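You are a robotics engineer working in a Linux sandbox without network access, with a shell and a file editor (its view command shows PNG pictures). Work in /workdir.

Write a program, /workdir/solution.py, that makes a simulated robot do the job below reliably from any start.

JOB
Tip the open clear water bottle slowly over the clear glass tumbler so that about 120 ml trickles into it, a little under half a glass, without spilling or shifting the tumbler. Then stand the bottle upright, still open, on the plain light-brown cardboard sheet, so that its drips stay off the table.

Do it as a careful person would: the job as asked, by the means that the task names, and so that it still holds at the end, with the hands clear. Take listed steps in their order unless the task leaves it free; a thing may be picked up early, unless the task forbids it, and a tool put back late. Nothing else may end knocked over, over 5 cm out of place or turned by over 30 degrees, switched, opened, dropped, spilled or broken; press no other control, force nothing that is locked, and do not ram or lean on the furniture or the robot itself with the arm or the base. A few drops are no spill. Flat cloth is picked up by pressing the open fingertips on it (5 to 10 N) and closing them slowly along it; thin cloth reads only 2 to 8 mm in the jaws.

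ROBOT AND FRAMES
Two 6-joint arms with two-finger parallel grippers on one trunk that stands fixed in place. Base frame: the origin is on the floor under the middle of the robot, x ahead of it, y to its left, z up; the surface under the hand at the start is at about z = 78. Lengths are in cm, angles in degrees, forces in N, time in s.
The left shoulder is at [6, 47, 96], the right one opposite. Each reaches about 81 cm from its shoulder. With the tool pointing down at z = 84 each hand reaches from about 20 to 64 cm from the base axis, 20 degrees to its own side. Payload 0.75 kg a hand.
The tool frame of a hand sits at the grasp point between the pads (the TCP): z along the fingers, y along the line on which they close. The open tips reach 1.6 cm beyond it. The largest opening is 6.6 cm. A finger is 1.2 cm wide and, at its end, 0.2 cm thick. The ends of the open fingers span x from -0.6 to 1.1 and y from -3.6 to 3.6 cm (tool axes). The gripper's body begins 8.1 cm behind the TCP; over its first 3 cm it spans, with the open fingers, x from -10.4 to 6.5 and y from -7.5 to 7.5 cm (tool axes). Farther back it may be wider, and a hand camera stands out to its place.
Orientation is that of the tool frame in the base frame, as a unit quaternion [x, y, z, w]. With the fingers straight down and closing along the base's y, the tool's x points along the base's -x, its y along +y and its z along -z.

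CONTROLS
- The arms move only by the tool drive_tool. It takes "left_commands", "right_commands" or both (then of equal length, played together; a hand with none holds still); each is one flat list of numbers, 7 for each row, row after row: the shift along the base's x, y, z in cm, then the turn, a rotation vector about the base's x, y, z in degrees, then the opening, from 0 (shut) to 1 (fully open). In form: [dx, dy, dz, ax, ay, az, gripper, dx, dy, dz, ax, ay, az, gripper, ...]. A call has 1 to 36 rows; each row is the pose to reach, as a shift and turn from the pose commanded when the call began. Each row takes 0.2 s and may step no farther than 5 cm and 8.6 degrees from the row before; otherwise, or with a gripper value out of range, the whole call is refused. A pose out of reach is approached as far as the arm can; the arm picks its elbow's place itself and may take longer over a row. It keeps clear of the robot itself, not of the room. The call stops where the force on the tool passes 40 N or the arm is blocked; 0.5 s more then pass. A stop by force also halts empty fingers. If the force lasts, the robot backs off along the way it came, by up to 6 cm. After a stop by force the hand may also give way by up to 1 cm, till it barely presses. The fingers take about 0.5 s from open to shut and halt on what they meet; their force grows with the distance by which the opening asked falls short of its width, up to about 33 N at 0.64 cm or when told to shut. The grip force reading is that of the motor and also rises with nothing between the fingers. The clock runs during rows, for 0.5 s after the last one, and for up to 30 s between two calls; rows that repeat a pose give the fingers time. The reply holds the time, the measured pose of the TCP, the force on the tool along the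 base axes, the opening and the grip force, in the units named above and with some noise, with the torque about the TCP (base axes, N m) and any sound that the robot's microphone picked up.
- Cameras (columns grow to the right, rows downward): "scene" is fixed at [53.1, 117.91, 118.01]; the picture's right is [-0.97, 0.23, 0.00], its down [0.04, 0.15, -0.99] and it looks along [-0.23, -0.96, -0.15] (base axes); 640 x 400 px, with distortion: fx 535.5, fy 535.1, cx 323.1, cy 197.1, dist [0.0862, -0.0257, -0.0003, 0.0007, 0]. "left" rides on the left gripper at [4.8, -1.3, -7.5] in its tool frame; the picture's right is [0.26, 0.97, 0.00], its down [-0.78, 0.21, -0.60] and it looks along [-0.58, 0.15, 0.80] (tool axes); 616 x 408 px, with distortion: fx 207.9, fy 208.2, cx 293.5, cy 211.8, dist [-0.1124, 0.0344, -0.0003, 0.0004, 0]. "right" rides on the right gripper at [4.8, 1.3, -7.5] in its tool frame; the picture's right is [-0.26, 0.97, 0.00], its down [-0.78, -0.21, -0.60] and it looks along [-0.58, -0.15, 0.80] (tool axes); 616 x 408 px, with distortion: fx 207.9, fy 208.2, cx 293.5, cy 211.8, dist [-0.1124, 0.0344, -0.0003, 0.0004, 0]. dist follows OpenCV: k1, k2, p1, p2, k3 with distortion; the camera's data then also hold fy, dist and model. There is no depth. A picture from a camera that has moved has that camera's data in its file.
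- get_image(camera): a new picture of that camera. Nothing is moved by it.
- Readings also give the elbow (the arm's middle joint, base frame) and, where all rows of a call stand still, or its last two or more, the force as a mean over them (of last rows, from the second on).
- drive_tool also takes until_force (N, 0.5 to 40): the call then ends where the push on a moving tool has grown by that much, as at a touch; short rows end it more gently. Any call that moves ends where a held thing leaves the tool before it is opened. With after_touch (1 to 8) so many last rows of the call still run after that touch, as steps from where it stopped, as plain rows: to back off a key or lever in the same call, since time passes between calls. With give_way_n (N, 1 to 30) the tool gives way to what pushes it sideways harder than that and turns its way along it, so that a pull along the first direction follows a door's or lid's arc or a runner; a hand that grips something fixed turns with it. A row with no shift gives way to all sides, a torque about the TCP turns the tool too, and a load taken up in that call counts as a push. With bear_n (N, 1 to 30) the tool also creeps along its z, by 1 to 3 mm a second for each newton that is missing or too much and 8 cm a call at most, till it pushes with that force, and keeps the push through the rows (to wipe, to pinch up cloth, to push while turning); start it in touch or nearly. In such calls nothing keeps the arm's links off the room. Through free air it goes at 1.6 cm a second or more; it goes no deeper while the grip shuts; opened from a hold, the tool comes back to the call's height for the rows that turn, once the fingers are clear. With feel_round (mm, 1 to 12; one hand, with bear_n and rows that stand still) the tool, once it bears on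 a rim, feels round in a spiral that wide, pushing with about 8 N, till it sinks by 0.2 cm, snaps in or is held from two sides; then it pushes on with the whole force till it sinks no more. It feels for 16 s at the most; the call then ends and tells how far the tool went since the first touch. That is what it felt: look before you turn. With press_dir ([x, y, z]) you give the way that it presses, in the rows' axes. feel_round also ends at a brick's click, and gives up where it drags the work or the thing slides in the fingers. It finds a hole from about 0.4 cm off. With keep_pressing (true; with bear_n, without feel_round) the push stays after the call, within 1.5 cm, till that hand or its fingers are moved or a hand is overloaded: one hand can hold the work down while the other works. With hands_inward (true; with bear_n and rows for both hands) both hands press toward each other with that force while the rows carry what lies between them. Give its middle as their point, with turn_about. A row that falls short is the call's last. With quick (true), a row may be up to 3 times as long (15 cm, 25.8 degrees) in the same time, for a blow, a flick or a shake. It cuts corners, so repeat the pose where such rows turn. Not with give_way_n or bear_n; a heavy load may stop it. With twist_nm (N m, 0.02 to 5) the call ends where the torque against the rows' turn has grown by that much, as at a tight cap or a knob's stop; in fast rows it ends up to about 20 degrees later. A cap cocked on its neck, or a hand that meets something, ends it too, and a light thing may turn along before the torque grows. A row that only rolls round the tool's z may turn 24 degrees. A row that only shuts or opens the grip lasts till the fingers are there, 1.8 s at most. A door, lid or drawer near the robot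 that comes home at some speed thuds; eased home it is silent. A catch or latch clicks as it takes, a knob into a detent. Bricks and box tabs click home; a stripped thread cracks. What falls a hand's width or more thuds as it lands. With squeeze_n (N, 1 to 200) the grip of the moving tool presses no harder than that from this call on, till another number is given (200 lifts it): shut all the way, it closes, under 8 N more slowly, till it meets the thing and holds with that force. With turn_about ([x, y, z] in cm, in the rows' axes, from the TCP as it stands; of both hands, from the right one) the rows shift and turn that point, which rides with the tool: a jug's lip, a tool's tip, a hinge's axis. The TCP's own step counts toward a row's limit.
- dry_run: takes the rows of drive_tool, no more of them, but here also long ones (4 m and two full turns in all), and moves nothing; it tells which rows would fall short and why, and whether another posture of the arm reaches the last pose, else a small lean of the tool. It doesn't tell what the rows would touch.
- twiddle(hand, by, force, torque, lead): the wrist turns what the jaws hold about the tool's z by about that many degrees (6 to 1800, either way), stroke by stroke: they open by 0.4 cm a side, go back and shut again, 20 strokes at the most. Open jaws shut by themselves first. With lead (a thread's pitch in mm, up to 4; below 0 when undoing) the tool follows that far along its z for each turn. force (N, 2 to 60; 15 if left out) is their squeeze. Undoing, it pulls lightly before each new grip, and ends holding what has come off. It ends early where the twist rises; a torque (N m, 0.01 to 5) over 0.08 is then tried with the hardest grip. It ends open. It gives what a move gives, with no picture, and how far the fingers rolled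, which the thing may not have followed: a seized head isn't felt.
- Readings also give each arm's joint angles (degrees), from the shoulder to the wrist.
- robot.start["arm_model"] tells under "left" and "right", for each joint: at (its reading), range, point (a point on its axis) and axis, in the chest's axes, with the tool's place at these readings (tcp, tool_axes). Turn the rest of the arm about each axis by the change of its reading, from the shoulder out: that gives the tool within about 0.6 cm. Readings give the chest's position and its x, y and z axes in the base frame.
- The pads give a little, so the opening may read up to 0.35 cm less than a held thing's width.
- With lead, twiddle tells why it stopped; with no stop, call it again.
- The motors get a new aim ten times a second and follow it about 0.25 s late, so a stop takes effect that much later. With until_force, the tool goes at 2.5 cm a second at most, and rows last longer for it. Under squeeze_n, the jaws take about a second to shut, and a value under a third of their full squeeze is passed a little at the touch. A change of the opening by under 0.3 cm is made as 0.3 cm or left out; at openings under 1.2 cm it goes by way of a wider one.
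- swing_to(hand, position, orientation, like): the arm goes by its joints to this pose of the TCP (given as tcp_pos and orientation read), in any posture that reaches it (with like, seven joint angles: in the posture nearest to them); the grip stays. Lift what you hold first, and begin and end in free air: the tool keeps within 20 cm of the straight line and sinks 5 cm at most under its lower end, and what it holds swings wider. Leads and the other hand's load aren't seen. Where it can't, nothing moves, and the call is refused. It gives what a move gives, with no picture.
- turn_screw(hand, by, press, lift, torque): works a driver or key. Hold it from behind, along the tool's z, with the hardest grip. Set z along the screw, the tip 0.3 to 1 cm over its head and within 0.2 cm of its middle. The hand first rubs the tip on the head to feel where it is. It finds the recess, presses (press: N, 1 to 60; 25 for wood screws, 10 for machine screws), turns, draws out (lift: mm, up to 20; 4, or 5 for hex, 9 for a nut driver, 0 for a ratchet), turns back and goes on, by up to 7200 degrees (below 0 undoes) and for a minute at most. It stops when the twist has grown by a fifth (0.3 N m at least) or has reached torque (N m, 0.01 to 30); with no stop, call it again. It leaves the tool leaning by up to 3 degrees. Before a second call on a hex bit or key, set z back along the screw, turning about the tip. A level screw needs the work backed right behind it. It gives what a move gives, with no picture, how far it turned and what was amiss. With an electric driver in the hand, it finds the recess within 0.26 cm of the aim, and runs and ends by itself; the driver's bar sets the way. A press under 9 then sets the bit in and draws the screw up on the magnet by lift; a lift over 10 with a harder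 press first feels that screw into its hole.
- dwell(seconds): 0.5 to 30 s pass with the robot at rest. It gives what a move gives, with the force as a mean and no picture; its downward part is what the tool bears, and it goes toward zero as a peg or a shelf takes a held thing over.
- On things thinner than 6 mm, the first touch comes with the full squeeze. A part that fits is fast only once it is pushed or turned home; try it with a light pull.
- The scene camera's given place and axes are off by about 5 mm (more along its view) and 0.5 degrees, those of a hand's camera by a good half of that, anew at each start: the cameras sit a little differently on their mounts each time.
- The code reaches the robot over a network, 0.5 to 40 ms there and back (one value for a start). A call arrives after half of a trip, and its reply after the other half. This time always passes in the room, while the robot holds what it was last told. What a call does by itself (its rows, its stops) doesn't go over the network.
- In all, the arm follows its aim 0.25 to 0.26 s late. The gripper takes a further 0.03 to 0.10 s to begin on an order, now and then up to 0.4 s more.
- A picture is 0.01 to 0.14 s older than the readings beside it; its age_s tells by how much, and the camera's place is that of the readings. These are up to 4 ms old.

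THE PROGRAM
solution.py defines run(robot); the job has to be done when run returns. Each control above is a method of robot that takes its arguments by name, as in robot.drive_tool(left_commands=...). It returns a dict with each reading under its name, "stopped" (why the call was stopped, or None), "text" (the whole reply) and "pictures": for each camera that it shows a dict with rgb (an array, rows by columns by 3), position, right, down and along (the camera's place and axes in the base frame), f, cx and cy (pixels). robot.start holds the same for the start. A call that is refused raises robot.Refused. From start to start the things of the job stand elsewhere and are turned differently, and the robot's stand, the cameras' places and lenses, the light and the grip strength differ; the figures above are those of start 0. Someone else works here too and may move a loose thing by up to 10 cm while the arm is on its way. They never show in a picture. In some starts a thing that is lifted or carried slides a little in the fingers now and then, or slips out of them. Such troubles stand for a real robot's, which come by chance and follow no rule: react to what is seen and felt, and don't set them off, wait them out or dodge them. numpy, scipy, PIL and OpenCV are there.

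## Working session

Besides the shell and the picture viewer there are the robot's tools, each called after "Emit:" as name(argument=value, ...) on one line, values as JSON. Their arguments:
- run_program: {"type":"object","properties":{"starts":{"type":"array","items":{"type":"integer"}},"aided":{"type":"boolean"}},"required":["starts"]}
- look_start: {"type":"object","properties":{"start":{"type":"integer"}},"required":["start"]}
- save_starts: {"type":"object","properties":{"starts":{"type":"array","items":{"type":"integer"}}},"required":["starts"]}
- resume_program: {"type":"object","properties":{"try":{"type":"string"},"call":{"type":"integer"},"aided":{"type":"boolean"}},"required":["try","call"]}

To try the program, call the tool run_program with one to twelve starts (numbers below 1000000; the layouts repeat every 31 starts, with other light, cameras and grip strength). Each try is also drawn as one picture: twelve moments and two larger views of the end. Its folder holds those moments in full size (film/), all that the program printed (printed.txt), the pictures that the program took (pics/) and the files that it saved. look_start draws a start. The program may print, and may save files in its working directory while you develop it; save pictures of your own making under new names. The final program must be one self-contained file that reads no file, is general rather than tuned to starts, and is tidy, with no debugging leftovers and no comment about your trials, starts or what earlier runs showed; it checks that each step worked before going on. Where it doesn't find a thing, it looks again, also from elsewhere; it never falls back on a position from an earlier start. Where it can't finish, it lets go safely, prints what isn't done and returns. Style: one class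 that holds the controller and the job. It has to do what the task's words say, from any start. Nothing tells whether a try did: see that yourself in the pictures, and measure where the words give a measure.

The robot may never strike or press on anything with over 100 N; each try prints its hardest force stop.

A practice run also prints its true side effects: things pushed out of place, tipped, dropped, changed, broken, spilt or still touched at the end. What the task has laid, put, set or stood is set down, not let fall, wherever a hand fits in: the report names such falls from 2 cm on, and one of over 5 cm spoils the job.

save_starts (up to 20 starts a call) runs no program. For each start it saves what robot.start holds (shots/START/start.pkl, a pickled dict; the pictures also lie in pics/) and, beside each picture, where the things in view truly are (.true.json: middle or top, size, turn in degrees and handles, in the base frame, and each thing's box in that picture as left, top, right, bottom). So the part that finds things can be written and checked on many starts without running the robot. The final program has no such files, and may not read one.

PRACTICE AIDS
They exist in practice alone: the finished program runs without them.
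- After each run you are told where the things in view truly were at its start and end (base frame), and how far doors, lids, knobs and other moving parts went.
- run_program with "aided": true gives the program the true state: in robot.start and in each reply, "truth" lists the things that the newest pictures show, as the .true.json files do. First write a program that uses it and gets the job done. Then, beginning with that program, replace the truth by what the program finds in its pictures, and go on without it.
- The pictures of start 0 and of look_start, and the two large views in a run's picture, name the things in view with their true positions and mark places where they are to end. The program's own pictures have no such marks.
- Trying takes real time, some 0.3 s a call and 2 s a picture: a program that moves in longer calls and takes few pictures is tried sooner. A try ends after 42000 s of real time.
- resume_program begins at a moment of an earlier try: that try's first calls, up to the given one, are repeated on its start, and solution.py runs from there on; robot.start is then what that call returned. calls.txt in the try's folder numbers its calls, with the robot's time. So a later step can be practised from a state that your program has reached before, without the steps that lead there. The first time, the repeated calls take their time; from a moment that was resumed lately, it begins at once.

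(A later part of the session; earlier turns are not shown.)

```bash
cd /workdir && cat src/e_job.py
```

```text
# ---------------------------------------------------------------- the robot and its job

class Pourer:
    """Drives both arms, keeps an estimate of where things are, and does the job step by step."""

    def __init__(self, robot):
        self.robot, self.reading = robot, robot.start
        self.models = robot.start["arm_model"]
        self.chest = np.array(robot.start["chest position"])
        self.shoulders = {hand: self.chest + self.models[hand]["point"][1] for hand in SIDES}
        self.opening = {hand: 1.0 for hand in SIDES}
        self.mounts = {hand: find_mount(robot.start["pictures"][hand], *self.raw_pose(hand), self.gap(hand))
                       for hand in SIDES}
        self.state = np.zeros(20)
        self.cover = np.diag(np.r_[JOINT_ERRORS, JOINT_ERRORS, np.full(6, 30.0)] ** 2)
        self.sheet_yaw = 0.0
        self.hand = self.watcher = None  # the hand that pours, and the one that looks on
        self.grip = None  # the held bottle's foot and axis in the tool's frame
        self.level = FLOOR_HEIGHT  # of the water in the tumbler

    # ------------------------------------------------------------ readings and the estimate

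    def raw_pose(self, hand):
        return (np.array(self.reading[hand + "_tcp_pos"]),
                Rotation.from_quat(self.reading[hand + "_orientation"]).as_matrix())

    def gap(self, hand):
        return self.reading[hand + "_finger_gap"]

    def joints(self, hand):
        axes, points = joint_lines(self.models[hand], self.reading[hand + "_joint angles"])
        return axes, points + self.chest

    def corrected(self, hand, position, rotation):
        """A pose as the motors give it, set right by the estimated joint offsets."""
        axes, points = self.joints(hand)
        offsets = self.state[SLOTS[hand]]
        return (position + np.radians(offsets) @ np.cross(axes, position - points),
                turn(offsets @ axes) @ rotation)

    def pose(self, hand):
        return self.corrected(hand, *self.raw_pose(hand))

    def place(self, name):
        return at_height(self.state[SLOTS[name]], TABLE)

    def look(self, hand):
        picture = self.robot.get_image(camera=hand)["pictures"][hand]
        mount = self.mounts[hand]
        tool = camera_axes(picture).T @ mount.axes
        pose = self.corrected(hand, picture["position"] - tool @ mount.given, tool)
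        shot = make_shot(picture, mount, *pose, self.gap(hand))
        shot.hand, shot.joints, shot.state = hand, self.joints(hand), self.state.copy()
        return shot

    def sway(self, hand, joints, point):
        """How a point that is reckoned from this hand moves with each entry of the estimate."""
        slopes = np.zeros((3, len(self.state)))
        slopes[:, SLOTS[hand]] = np.radians(np.cross(joints[0], point - joints[1])).T
        return slopes

    def update(self, slopes, wanted):
        """A Kalman step toward slopes @ state = wanted, in units of the noise, unless that is unlikely."""
        surprise = wanted - slopes @ self.state
        spread = np.linalg.inv(slopes @ self.cover @ slopes.T + np.eye(len(wanted)))
        if surprise @ spread @ surprise > 30:
            return False
        gain = self.cover @ slopes.T @ spread
        self.state = self.state + gain @ surprise
        self.cover = self.cover - gain @ slopes @ self.cover
        return True

    def loosen(self, name, amount):
        self.cover[SLOTS[name], SLOTS[name]] += np.diag(np.ones_like(self.state[SLOTS[name]]) * amount ** 2)

    def learn(self, shot, name, fit):
        """Take in one sighting of a thing that stands on the table, also if it has been moved."""
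        weights = sight_weights(fit.point - shot.position, fit.depth_noise)
        leaning = np.zeros((2, len(self.state)))
        leaning[:, SLOTS[shot.hand]] = np.cross(shot.joints[0], fit.axis).T[:2]
        slopes = np.vstack([weights @ self.sway(shot.hand, shot.joints, fit.point), leaning / 2])
        wanted = slopes @ shot.state + np.r_[weights @ ((TABLE + fit.height) * UP - fit.point),
                                             -np.degrees(fit.axis[:2]) / 2]
        slopes[:3, SLOTS[name]] = -weights[:, :2]
        self.loosen(shot.hand, 0.06 * JOINT_ERRORS)
        if not self.update(slopes, wanted):
            cover = self.cover.copy()
            self.loosen(name, 20.0)
            if not self.update(slopes, wanted):
                self.cover = cover
                return False
        if name == "sheet":
            self.sheet_yaw = fit.yaw
        return True

    def spot(self, shot, name, reach=13.0):
        """Look for a thing at and round its last place, and take in where it is now."""
        place = self.place(name)
        fit = (name == "tumbler" and confirm_tumbler(shot, place)
               or FINDERS[name](shot, place[:2] - reach, np.minimum(place[:2] + reach, AREA[1])))
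        return fit is not None and self.learn(shot, name, fit)

    def held_bottle(self):
        position, rotation = self.pose(self.hand)
        return position + rotation @ self.grip.foot, rotation @ self.grip.axis

    # ------------------------------------------------------------ moving

    def send(self, rows, **options):
        commands = {hand + "_commands": np.c_[steps, np.full(len(steps), self.opening[hand])].ravel().tolist()
                    for hand, steps in rows.items()}
        self.reading = self.robot.drive_tool(**commands, **options)
        if self.grip is not None and self.gap(self.hand) < LOST_GAP:
            raise Slipped()
        return self.reading["stopped"]

    def drive(self, paths, **options):
        """Play a row of poses for each hand, as steps from where that hand is measured to be."""
        now = {hand: self.pose(hand) for hand in paths}
        return self.send({hand: [np.r_[p - now[hand][0], turn_between(now[hand][1], r)] for p, r in path]
                          for hand, path in paths.items()}, **options)

    def way_to(self, hand, goal):
        """How far the hand is from a pose; 2.5 degrees count as a centimetre."""
        position, rotation = self.pose(hand)
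        return max(np.linalg.norm(goal[0] - position), np.linalg.norm(turn_between(rotation, goal[1])) / 2.5)

    def move(self, goals, step=3.0, leg=12, within=1.0):
        """Go straight to a pose for each hand, by `step` a row and `leg` rows a call."""
        stops = tries = 0
        rest = max(self.way_to(*item) for item in goals.items())
        while rest > within and tries < 4:
            rows = int(np.ceil(rest / step))
            shares = np.r_[np.arange(1, rows + 1) / rows, 1][:leg + 1 if rows <= leg else leg]
            stops += bool(self.drive({hand: between(self.pose(hand), goal, shares)
                                      for hand, goal in goals.items()}))
            if stops > 2:
                raise Failure("an arm was stopped: " + self.reading["stopped"])
            before, rest = rest, max(self.way_to(*item) for item in goals.items())
            tries += rows <= leg or rest > before - step
        return rest <= within

    def rise(self, hand):
        position, rotation = self.pose(hand)
        if position[2] < HIGH - 3:
            self.move({hand: (at_height(position, HIGH), rotation)}, within=2.5)

    def swing(self, hand, position, rotation):
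        """Change between the postures with the wrist bent down and up, high over the table."""
        angles = arm_joints(self.shoulders[hand], position, rotation)[0]
        like = np.insert(angles, 2, 0.0) * [-SIDES[hand], 1, 1, 1, -SIDES[hand], 1, -SIDES[hand]]
        self.reading = self.robot.swing_to(hand=hand, position=position.tolist(), like=like.tolist(),
                                           orientation=Rotation.from_matrix(rotation).as_quat().tolist())

    def bent_up(self, hand):
        angles = self.reading[hand + "_joint angles"]
        return angles[5] * np.cos(np.radians(angles[4])) < 0

    def go_over(self, hand, position, rotation, bend=1):
        """Bring the empty hand to this pose's place, high over the table."""
        self.rise(hand)
        position = at_height(position, max(position[2], HIGH))
        if self.bent_up(hand) != (bend < 0):
            outward = azimuth(position - self.shoulders[hand])
            spot = at_height(self.shoulders[hand] + 42 * heading(outward), HIGH)
            self.swing(hand, spot, tool_frame(outward, 60 if bend > 0 else 0))
        self.move({hand: (position, rotation)}, within=2.0)

    def roll(self, angle, rows):
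        """Tip the bottle on by this angle, or back, with the wrist alone."""
        axis = self.raw_pose(self.hand)[1][:, 2] * SIDES[self.hand]
        return self.send({self.hand: [np.r_[0, 0, 0, share * angle * axis]
                                      for share in np.arange(1, rows + 1) / rows]})

    def set_fingers(self, opening):
        self.opening[self.hand] = opening
        self.send({self.hand: np.zeros((4, 6))}, squeeze_n=SQUEEZE)

    @staticmethod
    def side_pose(hand, x, y, z, yaw, pitch):
        return np.array([x, y * SIDES[hand], z], float), tool_frame(yaw * SIDES[hand], pitch)

    # ------------------------------------------------------------ finding the things

    def survey(self, names):
        """Look over the table with both hands, from more places if need be, till all is found."""
        for hand in SIDES:
            self.rise(hand)
            if self.bent_up(hand):
                self.go_over(hand, *self.side_pose(hand, *PARKED))
        seen = {name: [] for name in names}
        for poses in SURVEYS:
            for pose in poses:
                self.move({hand: self.side_pose(hand, *pose) for hand in SIDES}, within=2.0)
                for shot in [self.look(hand) for hand in SIDES]:
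                    for name in names:
                        fit = FINDERS[name](shot, *AREA)
                        seen[name] += [(shot, fit)] if fit is not None else []
            agreed = {name: agreeing(seen[name]) for name in names}
            if all(len(group) > 1 for group in agreed.values()):
                break
        for name, group in agreed.items():
            self.loosen(name, 20.0)
            if not any([self.learn(shot, name, fit) for shot, fit in group]):
                raise Failure(f"the {name} was not found")

    def choose_hand(self):
        """Give the bottle to the arm that can best take it, pour and set it down."""
        def cost(hand):
            shoulder, tumbler = self.shoulders[hand], self.place("tumbler")
            return (side_approach(shoulder, self.place("bottle"), tumbler, STAND_OFF)[0]
                    + 2 * plan_pour(shoulder, usual_grip(), -SIDES[hand], tumbler)[0]
                    + plan_place(shoulder, self.place("sheet"), self.sheet_yaw, tumbler)[0])

        self.hand, self.watcher = sorted(SIDES, key=cost)

    def watch(self, points, target, distance, elevation, toward=None, lowest=0.0):
        """Put the watching hand where it has these points in view."""
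        hand = self.watcher
        pose = plan_look(self.shoulders[hand], self.mounts[hand], points, target, distance, elevation,
                         toward, lowest)
        self.go_over(hand, *pose)
        self.move({hand: pose}, within=0.6)

    def locate(self, name, top=0.0):
        """Look down on a thing with the watching hand, from several sides till it is seen."""
        for swerve, distance in ((0, 20), (40, 14), (-40, 14), (0, 30), (0, 8)):
            place = self.place(name)
            points = place + np.vstack([12 * CIRCLE, 4 * CIRCLE + top * UP])
            toward = azimuth(place - self.shoulders[self.watcher]) + swerve
            self.watch(points, place, distance, 55.0, toward, HIGH)
            if self.spot(self.look(self.watcher), name):
                return
        raise Failure(f"the {name} was not found")

    def moved(self, places):
        """Look with the watching hand whether one of these things has left its place."""
        shot = self.look(self.watcher)
        for name in places:
            self.spot(shot, name)
        return any(apart(place, self.place(name)) > 2.0 for name, place in places.items())

    def places(self, *names):
        return {name: self.place(name) for name in names}

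    # ------------------------------------------------------------ taking and carrying the bottle

    def reach_for_bottle(self):
        """Come down behind the bottle. Gives the approach's direction, or None if things have moved."""
        hand, places = self.hand, self.places("bottle", "tumbler")
        _, yaw = side_approach(self.shoulders[hand], places["bottle"], places["tumbler"], STAND_OFF)
        position = places["bottle"] + GRIP_HEIGHT * UP - STAND_OFF * heading(yaw)
        self.go_over(self.watcher, *self.side_pose(self.watcher, *PARKED))
        self.go_over(hand, position, tool_frame(yaw, 0), -1)
        for height in (104.0, 96.0, position[2] + 1):
            if self.moved(places):
                return None
            self.move({hand: (at_height(position, height), tool_frame(yaw, GRIP_PITCH))}, 2.0, 5, 1.2)
        return yaw

    def close_in(self, yaw):
        """Steer the open fingers round the bottle by the hand's own camera. Gives the grip, or None."""
        hand = self.hand
        stages = [STAND_OFF, 9.0, 5.5, 3.2, 1.2, -GRIP_DEPTH]
        foot, axis, doubt = self.place("bottle"), UP, (1.5, 4.0)
        for _ in range(16):
            shot = self.look(hand)
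            fit = fit_bottle(shot, foot, axis, *doubt)
            if fit.label < 0.3 or apart(fit.foot, self.place("bottle")) > 4:
                return None
            foot, axis, doubt = fit.foot, fit.axis, (0.5, 1.5)
            middle = foot + GRIP_HEIGHT * axis
            rotation = turn(np.degrees(np.cross(UP, axis))) @ tool_frame(yaw, GRIP_PITCH)
            way = unit(np.cross(rotation[:, 1], axis))
            ahead, aside, above = np.array([way, rotation[:, 1], axis]) @ (middle - shot.tcp)
            lined_up = abs(aside) < max(0.25, 0.1 * ahead) and abs(above) < max(0.6, 0.2 * ahead)
            if lined_up and ahead < 0.45 - GRIP_DEPTH:
                return grip_of(shot, fit)
            back = max([s for s in stages if s < ahead - 1.0] + stages[-1:]) if lined_up else max(ahead, stages[-1])
            goal = middle - back * way, rotation
            rows = int(np.ceil(self.way_to(hand, goal)))
            if self.drive({hand: between(self.pose(hand), goal, np.r_[np.arange(1, rows + 1) / rows, 1])}):
                return None
        return None

    def back_off(self, distance):
        """Draw the open hand straight back and a little up."""
        start, rotation = self.pose(self.hand)
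        way = 0.3 * UP - unit(at_height(rotation[:, 2], 0))
        for done in [d for d in (1.0, 2.0, 3.5) if d < distance] + [distance]:
            self.move({self.hand: (start + done * way, rotation)}, 1.0, 4, 0.5 if done < 4 else 1.5)

    def measure_grip(self):
        """See how the bottle lies in the fingers now. False if it can't be made out."""
        shot = self.look(self.hand)
        foot, axis = shot.tcp + shot.tool @ self.grip.foot, shot.tool @ self.grip.axis
        waist = self.gap(self.hand) / 2 + 0.05
        guesses = [(0.0, 0.3, 1.5), (0.0, 1.0, 5.0), (-1.5, 1.0, 5.0), (1.5, 1.0, 5.0)]
        fit = max((fit_bottle(shot, foot + slide * axis, axis, shift, angle, waist)
                   for slide, shift, angle in guesses), key=lambda fit: fit.label)
        if fit.label > 0.25:
            self.grip = grip_of(shot, fit)
        return fit.label > 0.25

    def check_grip(self):
        if not self.measure_grip() or not grip_is_good(self.grip):
            raise Slipped()

    def upright(self, yaw):
        """Tool axes that point along yaw and hold the bottle upright."""
        rotation = tool_frame(yaw, GRIP_PITCH)
        return turn(np.degrees(np.cross(rotation @ self.grip.axis, UP))) @ rotation

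    def holding_at(self, foot, yaw):
        rotation = self.upright(yaw)
        return foot - rotation @ self.grip.foot, rotation

    def holding_yaw(self):
        return azimuth(self.pose(self.hand)[1][:, 2])

    def take_bottle(self):
        for _ in range(5):
            self.choose_hand()
            yaw = self.reach_for_bottle()
            if yaw is None:
                continue
            grip = self.close_in(yaw)
            if grip is not None:
                self.set_fingers(0.0)
                self.grip = grip
                self.check_grip()
                foot = self.held_bottle()[0]
                for lift in (2.0, CARRY_HEIGHT):
                    self.move({self.hand: self.holding_at(foot + lift * UP, yaw)}, 1.0, 3)
                    self.check_grip()
                return
            ahead = (self.place("bottle") - self.pose(self.hand)[0]) @ heading(yaw)
            self.back_off(max(9.0 - ahead, 1.0))
            self.survey(["bottle"])
        raise Failure("the bottle could not be picked up")

    def carry(self, foot, yaw, places):
        """Carry the upright bottle till its foot hangs over a spot. False if a thing moves meanwhile."""
        hand, goal = self.hand, self.holding_at(at_height(foot, TABLE + CARRY_HEIGHT), yaw)
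        stops = plan_carry(self.shoulders[hand], self.pose(hand), goal, self.grip, self.place("tumbler"))
        legs = []
        for start, end in zip([self.pose(hand)] + stops, stops):
            count = int(np.linalg.norm(end[0] - start[0]) / 8) + 1
            legs += [(position + rotation @ self.grip.foot, azimuth(rotation[:, 2]))
                     for position, rotation in between(start, end, np.arange(1, count + 1) / count)]
        for leg in legs:
            self.move({hand: self.holding_at(*leg)}, 1.2, 4, 1.0 if leg is legs[-1] else 2.0)
            self.check_grip()
            if self.moved(places):
                return False
        return True

    # ------------------------------------------------------------ pouring
    # The estimate rests from the moment that `scene` is made: all is then measured in the watcher's pictures.

    def tipped(self):
        return tilt(self.held_bottle()[1])

    def pouring_pose(self, yaw, angle, rim):
        upright, sense = self.upright(yaw), -SIDES[self.hand]
        return pour_position(upright, self.grip, sense, rim), rolled(upright, self.grip, sense, angle)

    def come_alongside(self, attempt):
        """Bring the upright bottle beside the tumbler and the watcher opposite it. Gives what that sees."""
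        self.locate("tumbler", RIM_HEIGHT)
        places = self.places("tumbler")
        rim = places["tumbler"] + RIM_HEIGHT * UP
        _, yaw = plan_pour(self.shoulders[self.hand], self.grip, -SIDES[self.hand], places["tumbler"])
        position, rotation = self.pouring_pose(yaw, POUR_TILT, rim)
        if not self.carry(position + self.upright(yaw) @ self.grip.foot, yaw, places):
            return None
        points = places["tumbler"] + np.vstack([3.5 * CIRCLE, 4 * CIRCLE + RIM_HEIGHT * UP, 2.5 * CIRCLE + 17 * UP])
        toward = azimuth(-rotation @ self.grip.axis) + (0, 0, 40, -40)[attempt % 4]
        self.watch(points, rim, 20.0, 26.0, toward)
        if self.moved(places):
            return None
        tumbler = confirm_tumbler(self.look(self.watcher), self.place("tumbler"))
        return tumbler and SimpleNamespace(tumbler=tumbler, yaw=yaw, offset=np.zeros(3))

    def sight_mouth(self, shot, scene):
        """Follow the ring at the bottle's neck: how far it is from where the arm's readings put it."""
        foot, axis = self.held_bottle()
        expected = foot + RING_HEIGHT * axis + scene.offset
        centre, match = fit_ring(shot, expected, axis)
        if match > 0.15:
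            ray = unit(centre - shot.position)
            scene.offset += centre - expected - 0.6 * ray * (ray @ (centre - expected))
        return match > 0.15

    def lip_is_safe(self, scene):
        lip = lip_of(*self.held_bottle()) + scene.offset - scene.tumbler.point
        return np.hypot(*lip[:2]) < 2.0 + 0.06 * max(POUR_TILT - 7 - self.tipped(), 0) and lip[2] > 1.5

    def aim(self, scene):
        """Tip the bottle to just short of pouring, with its mouth over the tumbler."""
        def pose(angle):
            return self.pouring_pose(scene.yaw, angle, scene.tumbler.point - scene.offset)

        self.move({self.hand: (self.pose(self.hand)[0], pose(READY_TILT - 15)[1])}, 1.2, 6)
        for _ in range(4):
            self.move({self.hand: pose(READY_TILT)}, 0.8, 6, 0.4)
            self.measure_grip()
            shot = self.look(self.watcher)
            if not self.sight_mouth(shot, scene) or not confirm_tumbler(shot, scene.tumbler.foot):
                return False
            if self.way_to(self.hand, pose(READY_TILT)) < 0.6:
                break
        return self.lip_is_safe(scene)

    def gauge(self, shot, scene):
        """Read the water's level, which can only have risen a little. False if it doesn't show."""
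        level, clarity = water_level(shot, scene.tumbler, max(self.level - 0.4, FLOOR_HEIGHT + 0.3), self.level + 1.5)
        if clarity > 0.09:
            self.level = level
        return clarity > 0.09

    def trickle(self, scene):
        """Tip the bottle on little by little, and back when enough has run out. False if it is cut short."""
        history, dry, flowing, unseen, enough = [], None, False, 0, False
        while self.tipped() < MAX_TILT and unseen < 10 and not enough:
            shot = self.look(self.watcher)
            self.sight_mouth(shot, scene)
            grey = floor_greyness(shot, scene.tumbler)
            dry = grey if dry is None else dry
            shows = self.gauge(shot, scene) if grey > dry + 0.03 or self.level > FLOOR_HEIGHT else False
            history.append((self.reading["time_s"], volume_at(self.level)))
            (then, before), (now, volume) = history[max(len(history) - 4, 0)], history[-1]
            rate = (volume - before) / max(now - then, 0.5)
            flowing = flowing or grey > dry + 0.03 or volume > history[0][1] + 5
            unseen = unseen + 1 if flowing and not shows else 0
            enough = volume + STOPPING_TIME * max(rate, 0) >= AMOUNT
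            self.trace(shot, scene, grey - dry, rate, shows)
            if not self.lip_is_safe(scene) or not (flowing or confirm_tumbler(shot, scene.tumbler.foot)):
                break
            if not enough:
                self.roll(np.clip(0.25 + 0.06 * (TRICKLE - rate), 0, 0.5) if flowing else 1.0, 1)
        self.roll(-12, 3)
        self.roll(READY_TILT - self.tipped(), 6)
        self.reading = self.robot.dwell(seconds=2.0)
        return self.gauge(self.look(self.watcher), scene) and enough

    def trace(self, *values):
        pass

    def right_bottle(self):
        """Bring the tipped bottle upright, at carrying height."""
        upright = self.upright(self.holding_yaw())
        position = at_height(self.pose(self.hand)[0], TABLE + CARRY_HEIGHT - (upright @ self.grip.foot)[2])
        if self.tipped() > READY_TILT - 15:
            self.move({self.hand: (position, rolled(upright, self.grip, -SIDES[self.hand], READY_TILT - 15))}, 1.0, 3)
        self.move({self.hand: (position, upright)}, 1.5, 6)

    def filled(self):
        return volume_at(self.level) >= AMOUNT - LEEWAY

    def pour(self):
        for attempt in range(6):
            scene = self.come_alongside(attempt)
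            if scene is None:
                continue
            while not self.filled() and self.aim(scene) and self.trickle(scene):
                pass
            self.right_bottle()
            self.check_grip()
            if self.filled():
                return
        raise Failure("the water could not be poured")

    # ------------------------------------------------------------ setting the bottle down

    def set_down(self, foot, yaw):
        """Lower the bottle till the table carries it, let go and draw back."""
        self.move({self.hand: self.holding_at(at_height(foot, TABLE + 2.0), yaw)}, 0.8, 3, 0.5)
        stalls = 0
        for _ in range(20):
            height = self.held_bottle()[0][2]
            stopped = self.drive({self.hand: [self.holding_at(at_height(foot, height - s), yaw) for s in (0.25, 0.5)]})
            sunk = height - self.held_bottle()[0][2]
            stalls = stalls + 1 if sunk < 0.12 and height < TABLE + 1.5 else 0
            if stalls == 3 or stopped or height < TABLE - 2.0:
                break
        self.let_go()

    def let_go(self):
        self.state[SLOTS["bottle"]] = self.held_bottle()[0][:2]
        self.loosen("bottle", 2.0)
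        self.grip = None
        self.set_fingers(1.0)
        self.back_off(9.0)

    def stand_bottle(self):
        for _ in range(4):
            self.locate("sheet")
            places = self.places("sheet")
            _, foot, yaw = plan_place(self.shoulders[self.hand], places["sheet"], self.sheet_yaw, self.place("tumbler"))
            if self.carry(foot, yaw, places):
                return self.set_down(foot, yaw)
        raise Failure("the bottle could not be brought to the sheet")

    def stands_on_sheet(self):
        self.spot(self.look(self.watcher), "sheet")
        self.locate("bottle", BOTTLE_HEIGHT)
        offset = (self.place("bottle") - self.place("sheet")) @ turn(self.sheet_yaw * UP)[:, :2]
        return (np.abs(offset) < SHEET_HALF - BOTTLE_RADIUS).all()

    # ------------------------------------------------------------ the whole job

    def put_away(self):
        """Stand the bottle down where it is, if it is still in the hand."""
        grip = self.grip
        if grip is not None and self.gap(self.hand) > LOST_GAP:
            if self.tipped() > 20:
                self.right_bottle()
            self.set_down(self.held_bottle()[0], self.holding_yaw())
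        elif grip is not None:
            self.let_go()

    def withdraw(self):
        if self.hand is not None:
            self.go_over(self.watcher, *self.side_pose(self.watcher, *PARKED))
            self.rise(self.hand)

    def do_job(self):
        self.survey(["bottle", "tumbler", "sheet"])
        for _ in range(5):
            try:
                self.take_bottle()
                if not self.filled():
                    self.pour()
                self.stand_bottle()
                if self.stands_on_sheet():
                    return
            except Slipped:
                self.put_away()
                self.survey(["bottle"])
        raise Failure("the bottle could not be stood on the sheet")

    def run(self):
        try:
            self.do_job()
            print(f"Poured about {volume_at(self.level):.0f} ml; the bottle stands on the sheet.")
        except (Failure, self.robot.Refused) as trouble:
            print(f"Not done: {trouble}. About {volume_at(self.level):.0f} ml are in the tumbler, "
                  "and the bottle is not known to stand on the sheet.")
        try:
            self.put_away()
            self.withdraw()
        except (Failure, Slipped, self.robot.Refused) as trouble:
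            print(f"The hands could not be drawn back: {trouble}")


def run(robot):
    Pourer(robot).run()
```

```bash
cd /workdir && cat devlib.py dev2.py; cat t16.py; ls runs | tail -30
```

```text
# ======== dev harness
import pickle as _pickle, traceback as _tb, time as _time
np.set_printoptions(precision=2, suppress=True, linewidth=200)
class Proxy:
    def __init__(s, robot):
        s._r = robot; s.start = robot.start; s.Refused = robot.Refused; s.log = []; s.truth = {}; s.marks = []
        s._note('start', {}, robot.start)
    def _note(s, name, kw, rep):
        t = rep.get('truth')
        if t:
            for th in (t['things'] if isinstance(t, dict) else t): s.truth[th['name']] = th
        d = {k: v for k, v in rep.items() if k not in ('pictures', 'text', 'truth')}
        d['call'] = name; d['kw'] = kw; d['cams'] = list(rep.get('pictures') or {})
        if t: d['truth'] = {th['name']: th for th in (t['things'] if isinstance(t, dict) else t) if th['name'] in ('water bottle', 'tumbler', 'packing board', 'kitchen scale')}
        import sys
        f = sys._getframe(2); names = []
        while f and len(names) < 6: names.append(f.f_code.co_name); f = f.f_back
        d['where'] = names
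        if 'sound' in rep.get('text', '') or 'heard' in rep.get('text', ''): d['text'] = rep['text']
        s.log.append(d)
    def __getattr__(s, name):
        f = getattr(s._r, name)
        def call(**kw):
            try: rep = f(**kw)
            except s.Refused as e:
                s.log.append(dict(call=name, kw=kw, refused=str(e), cams=[], where=[])); raise
            s._note(name, kw, rep); return rep
        return call
    def true(s, name): return at_height(s.truth[name]['centre'], 78.0)
    def save(s): _pickle.dump(s.log, open('log.pkl', 'wb'))
def dev_run(robot, job):
    p = Proxy(robot)
    try: job(p)
    except Exception: print(_tb.format_exc()[-1500:])
    finally: p.save()
def weigh(P,r,tag):
    sc=r.truth['kitchen scale']; top=sc['foot_top_z'][1]; spot=at_height(sc['centre'],top)+[1.0,1.0,0]
    _,yaw=side_approach(P.shoulders[P.hand],spot,P.place('tumbler'),7.)
    P.watch(at_height(spot,78)+10*CIRCLE,at_height(spot,78),14,60.,None,HIGH-4)
    P.carry(spot,yaw,{}); P.move({P.hand:P.holding_at(spot+2*UP,yaw)},.8,3,.5)
    stalls=0
    for _ in range(20):
        h=P.held_bottle()[0][2]; st=P.drive({P.hand:[P.holding_at(at_height(spot,h-s),yaw) for s in (.25,.5)]})
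        stalls=stalls+1 if h-P.held_bottle()[0][2]<.12 and h<top+1.5 else 0
        if stalls==3 or st: break
    g=P.grip; foot=P.held_bottle()[0]; P.grip=None; P.set_fingers(1.); P.back_off(6.); P.reading=r.dwell(seconds=3)
    P.look(P.watcher); P.say('WEIGH',tag,len(r.log)-1); P.state[SLOTS['bottle']]=foot[:2]
    global TABLE
    TABLE=top; g=P.close_in(yaw); TABLE=78.
    P.set_fingers(0.); P.grip=g; P.check_grip(); f=P.held_bottle()[0]
    P.move({P.hand:P.holding_at(f+3*UP,yaw)},1.,3); P.check_grip()
def job(r):
    global AMOUNT,CARRY_HEIGHT
    P=Dev(r); CARRY_HEIGHT=6.
    P.survey(["bottle","tumbler","sheet"]); print(r.truth['kitchen scale']); P.take_bottle(); weigh(P,r,0)
    for AMOUNT in (120.,):
        P.pour(); print('level',P.level,volume_at(P.level)); weigh(P,r,AMOUNT)
    P.stand_bottle(); print(P.stands_on_sheet()); P.withdraw()
from vis import *
import sys
HEIGHTS = np.arange(0.0, 7.5, 0.05)
def wall_colours(shot, tumbler):
    front = spokes(tumbler.axis, shot.position - tumbler.foot, np.linspace(-55, 55, 41))
    walls = np.stack([front, -front])[:, None] * inner_radius(HEIGHTS)[:, None, None]
    return sample(shot.colour, project(shot, tumbler.foot + HEIGHTS[:, None, None] * tumbler.axis + walls))
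def level2(walls):
    steps=-ndimage.gaussian_filter1d(walls,3,axis=1,order=1,mode='nearest')*7.5
    steps=np.sort(steps,axis=2)[:,:,8:-8].mean(2)
    near=np.linalg.norm(steps[0],axis=-1); far=greyness(steps[1])
    return near,far
if __name__=='__main__':
    r=Run('007_start14')
    ids=[i for i,c in r.pics if r.log[i].get('where') and 'measure_water' in r.log[i]['where']]
    sh0=r.shot(ids[0]); t=r.true('tumbler'); fit=fit_tumbler(sh0,t,1.5); print(fit.foot,fit.axis,fit.match)
    dry=wall_colours(sh0,fit); N=[];F=[];N2=[];F2=[]
    for i in ids[14:]:
        sh=r.shot(i); w=wall_colours(sh,fit); n,f=level2(w); N.append(n);F.append(f); n2,f2=level2(w-dry); N2.append(n2);F2.append(f2)
        d=greyness(w-dry)[0,(HEIGHTS>1.5)&(HEIGHTS<5)]
        s=np.sqrt(n*np.maximum(f,0)); s2=np.sqrt(n2*np.maximum(f2,0)); g=fit_tumbler(sh,fit.foot,.5)
        print(i,'plain %.2f %.2f diff %.2f %.2f'%(HEIGHTS[s.argmax()],s.max(),HEIGHTS[s2.argmax()],s2.max()),'wet %.3f'%d.mean(),g.foot-fit.foot,g.match)
    grid([cv2.resize(cv2.applyColorMap(np.uint8(np.clip(np.array(m).T[::-1]*1000,0,255)),cv2.COLORMAP_VIRIDIS),(330,450),interpolation=0) for m in (N,F,N2,F2)],4)
003_start1
004_start1
005_start1
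006_start0
006_start11
006_start12
006_start13
006_start16
006_start17
006_start2
006_start20
006_start23
006_start3
006_start5
006_start8
007_start14
007_start8
008_start15
008_start4
009_start15
010_start15
011_start15
012_start15
```

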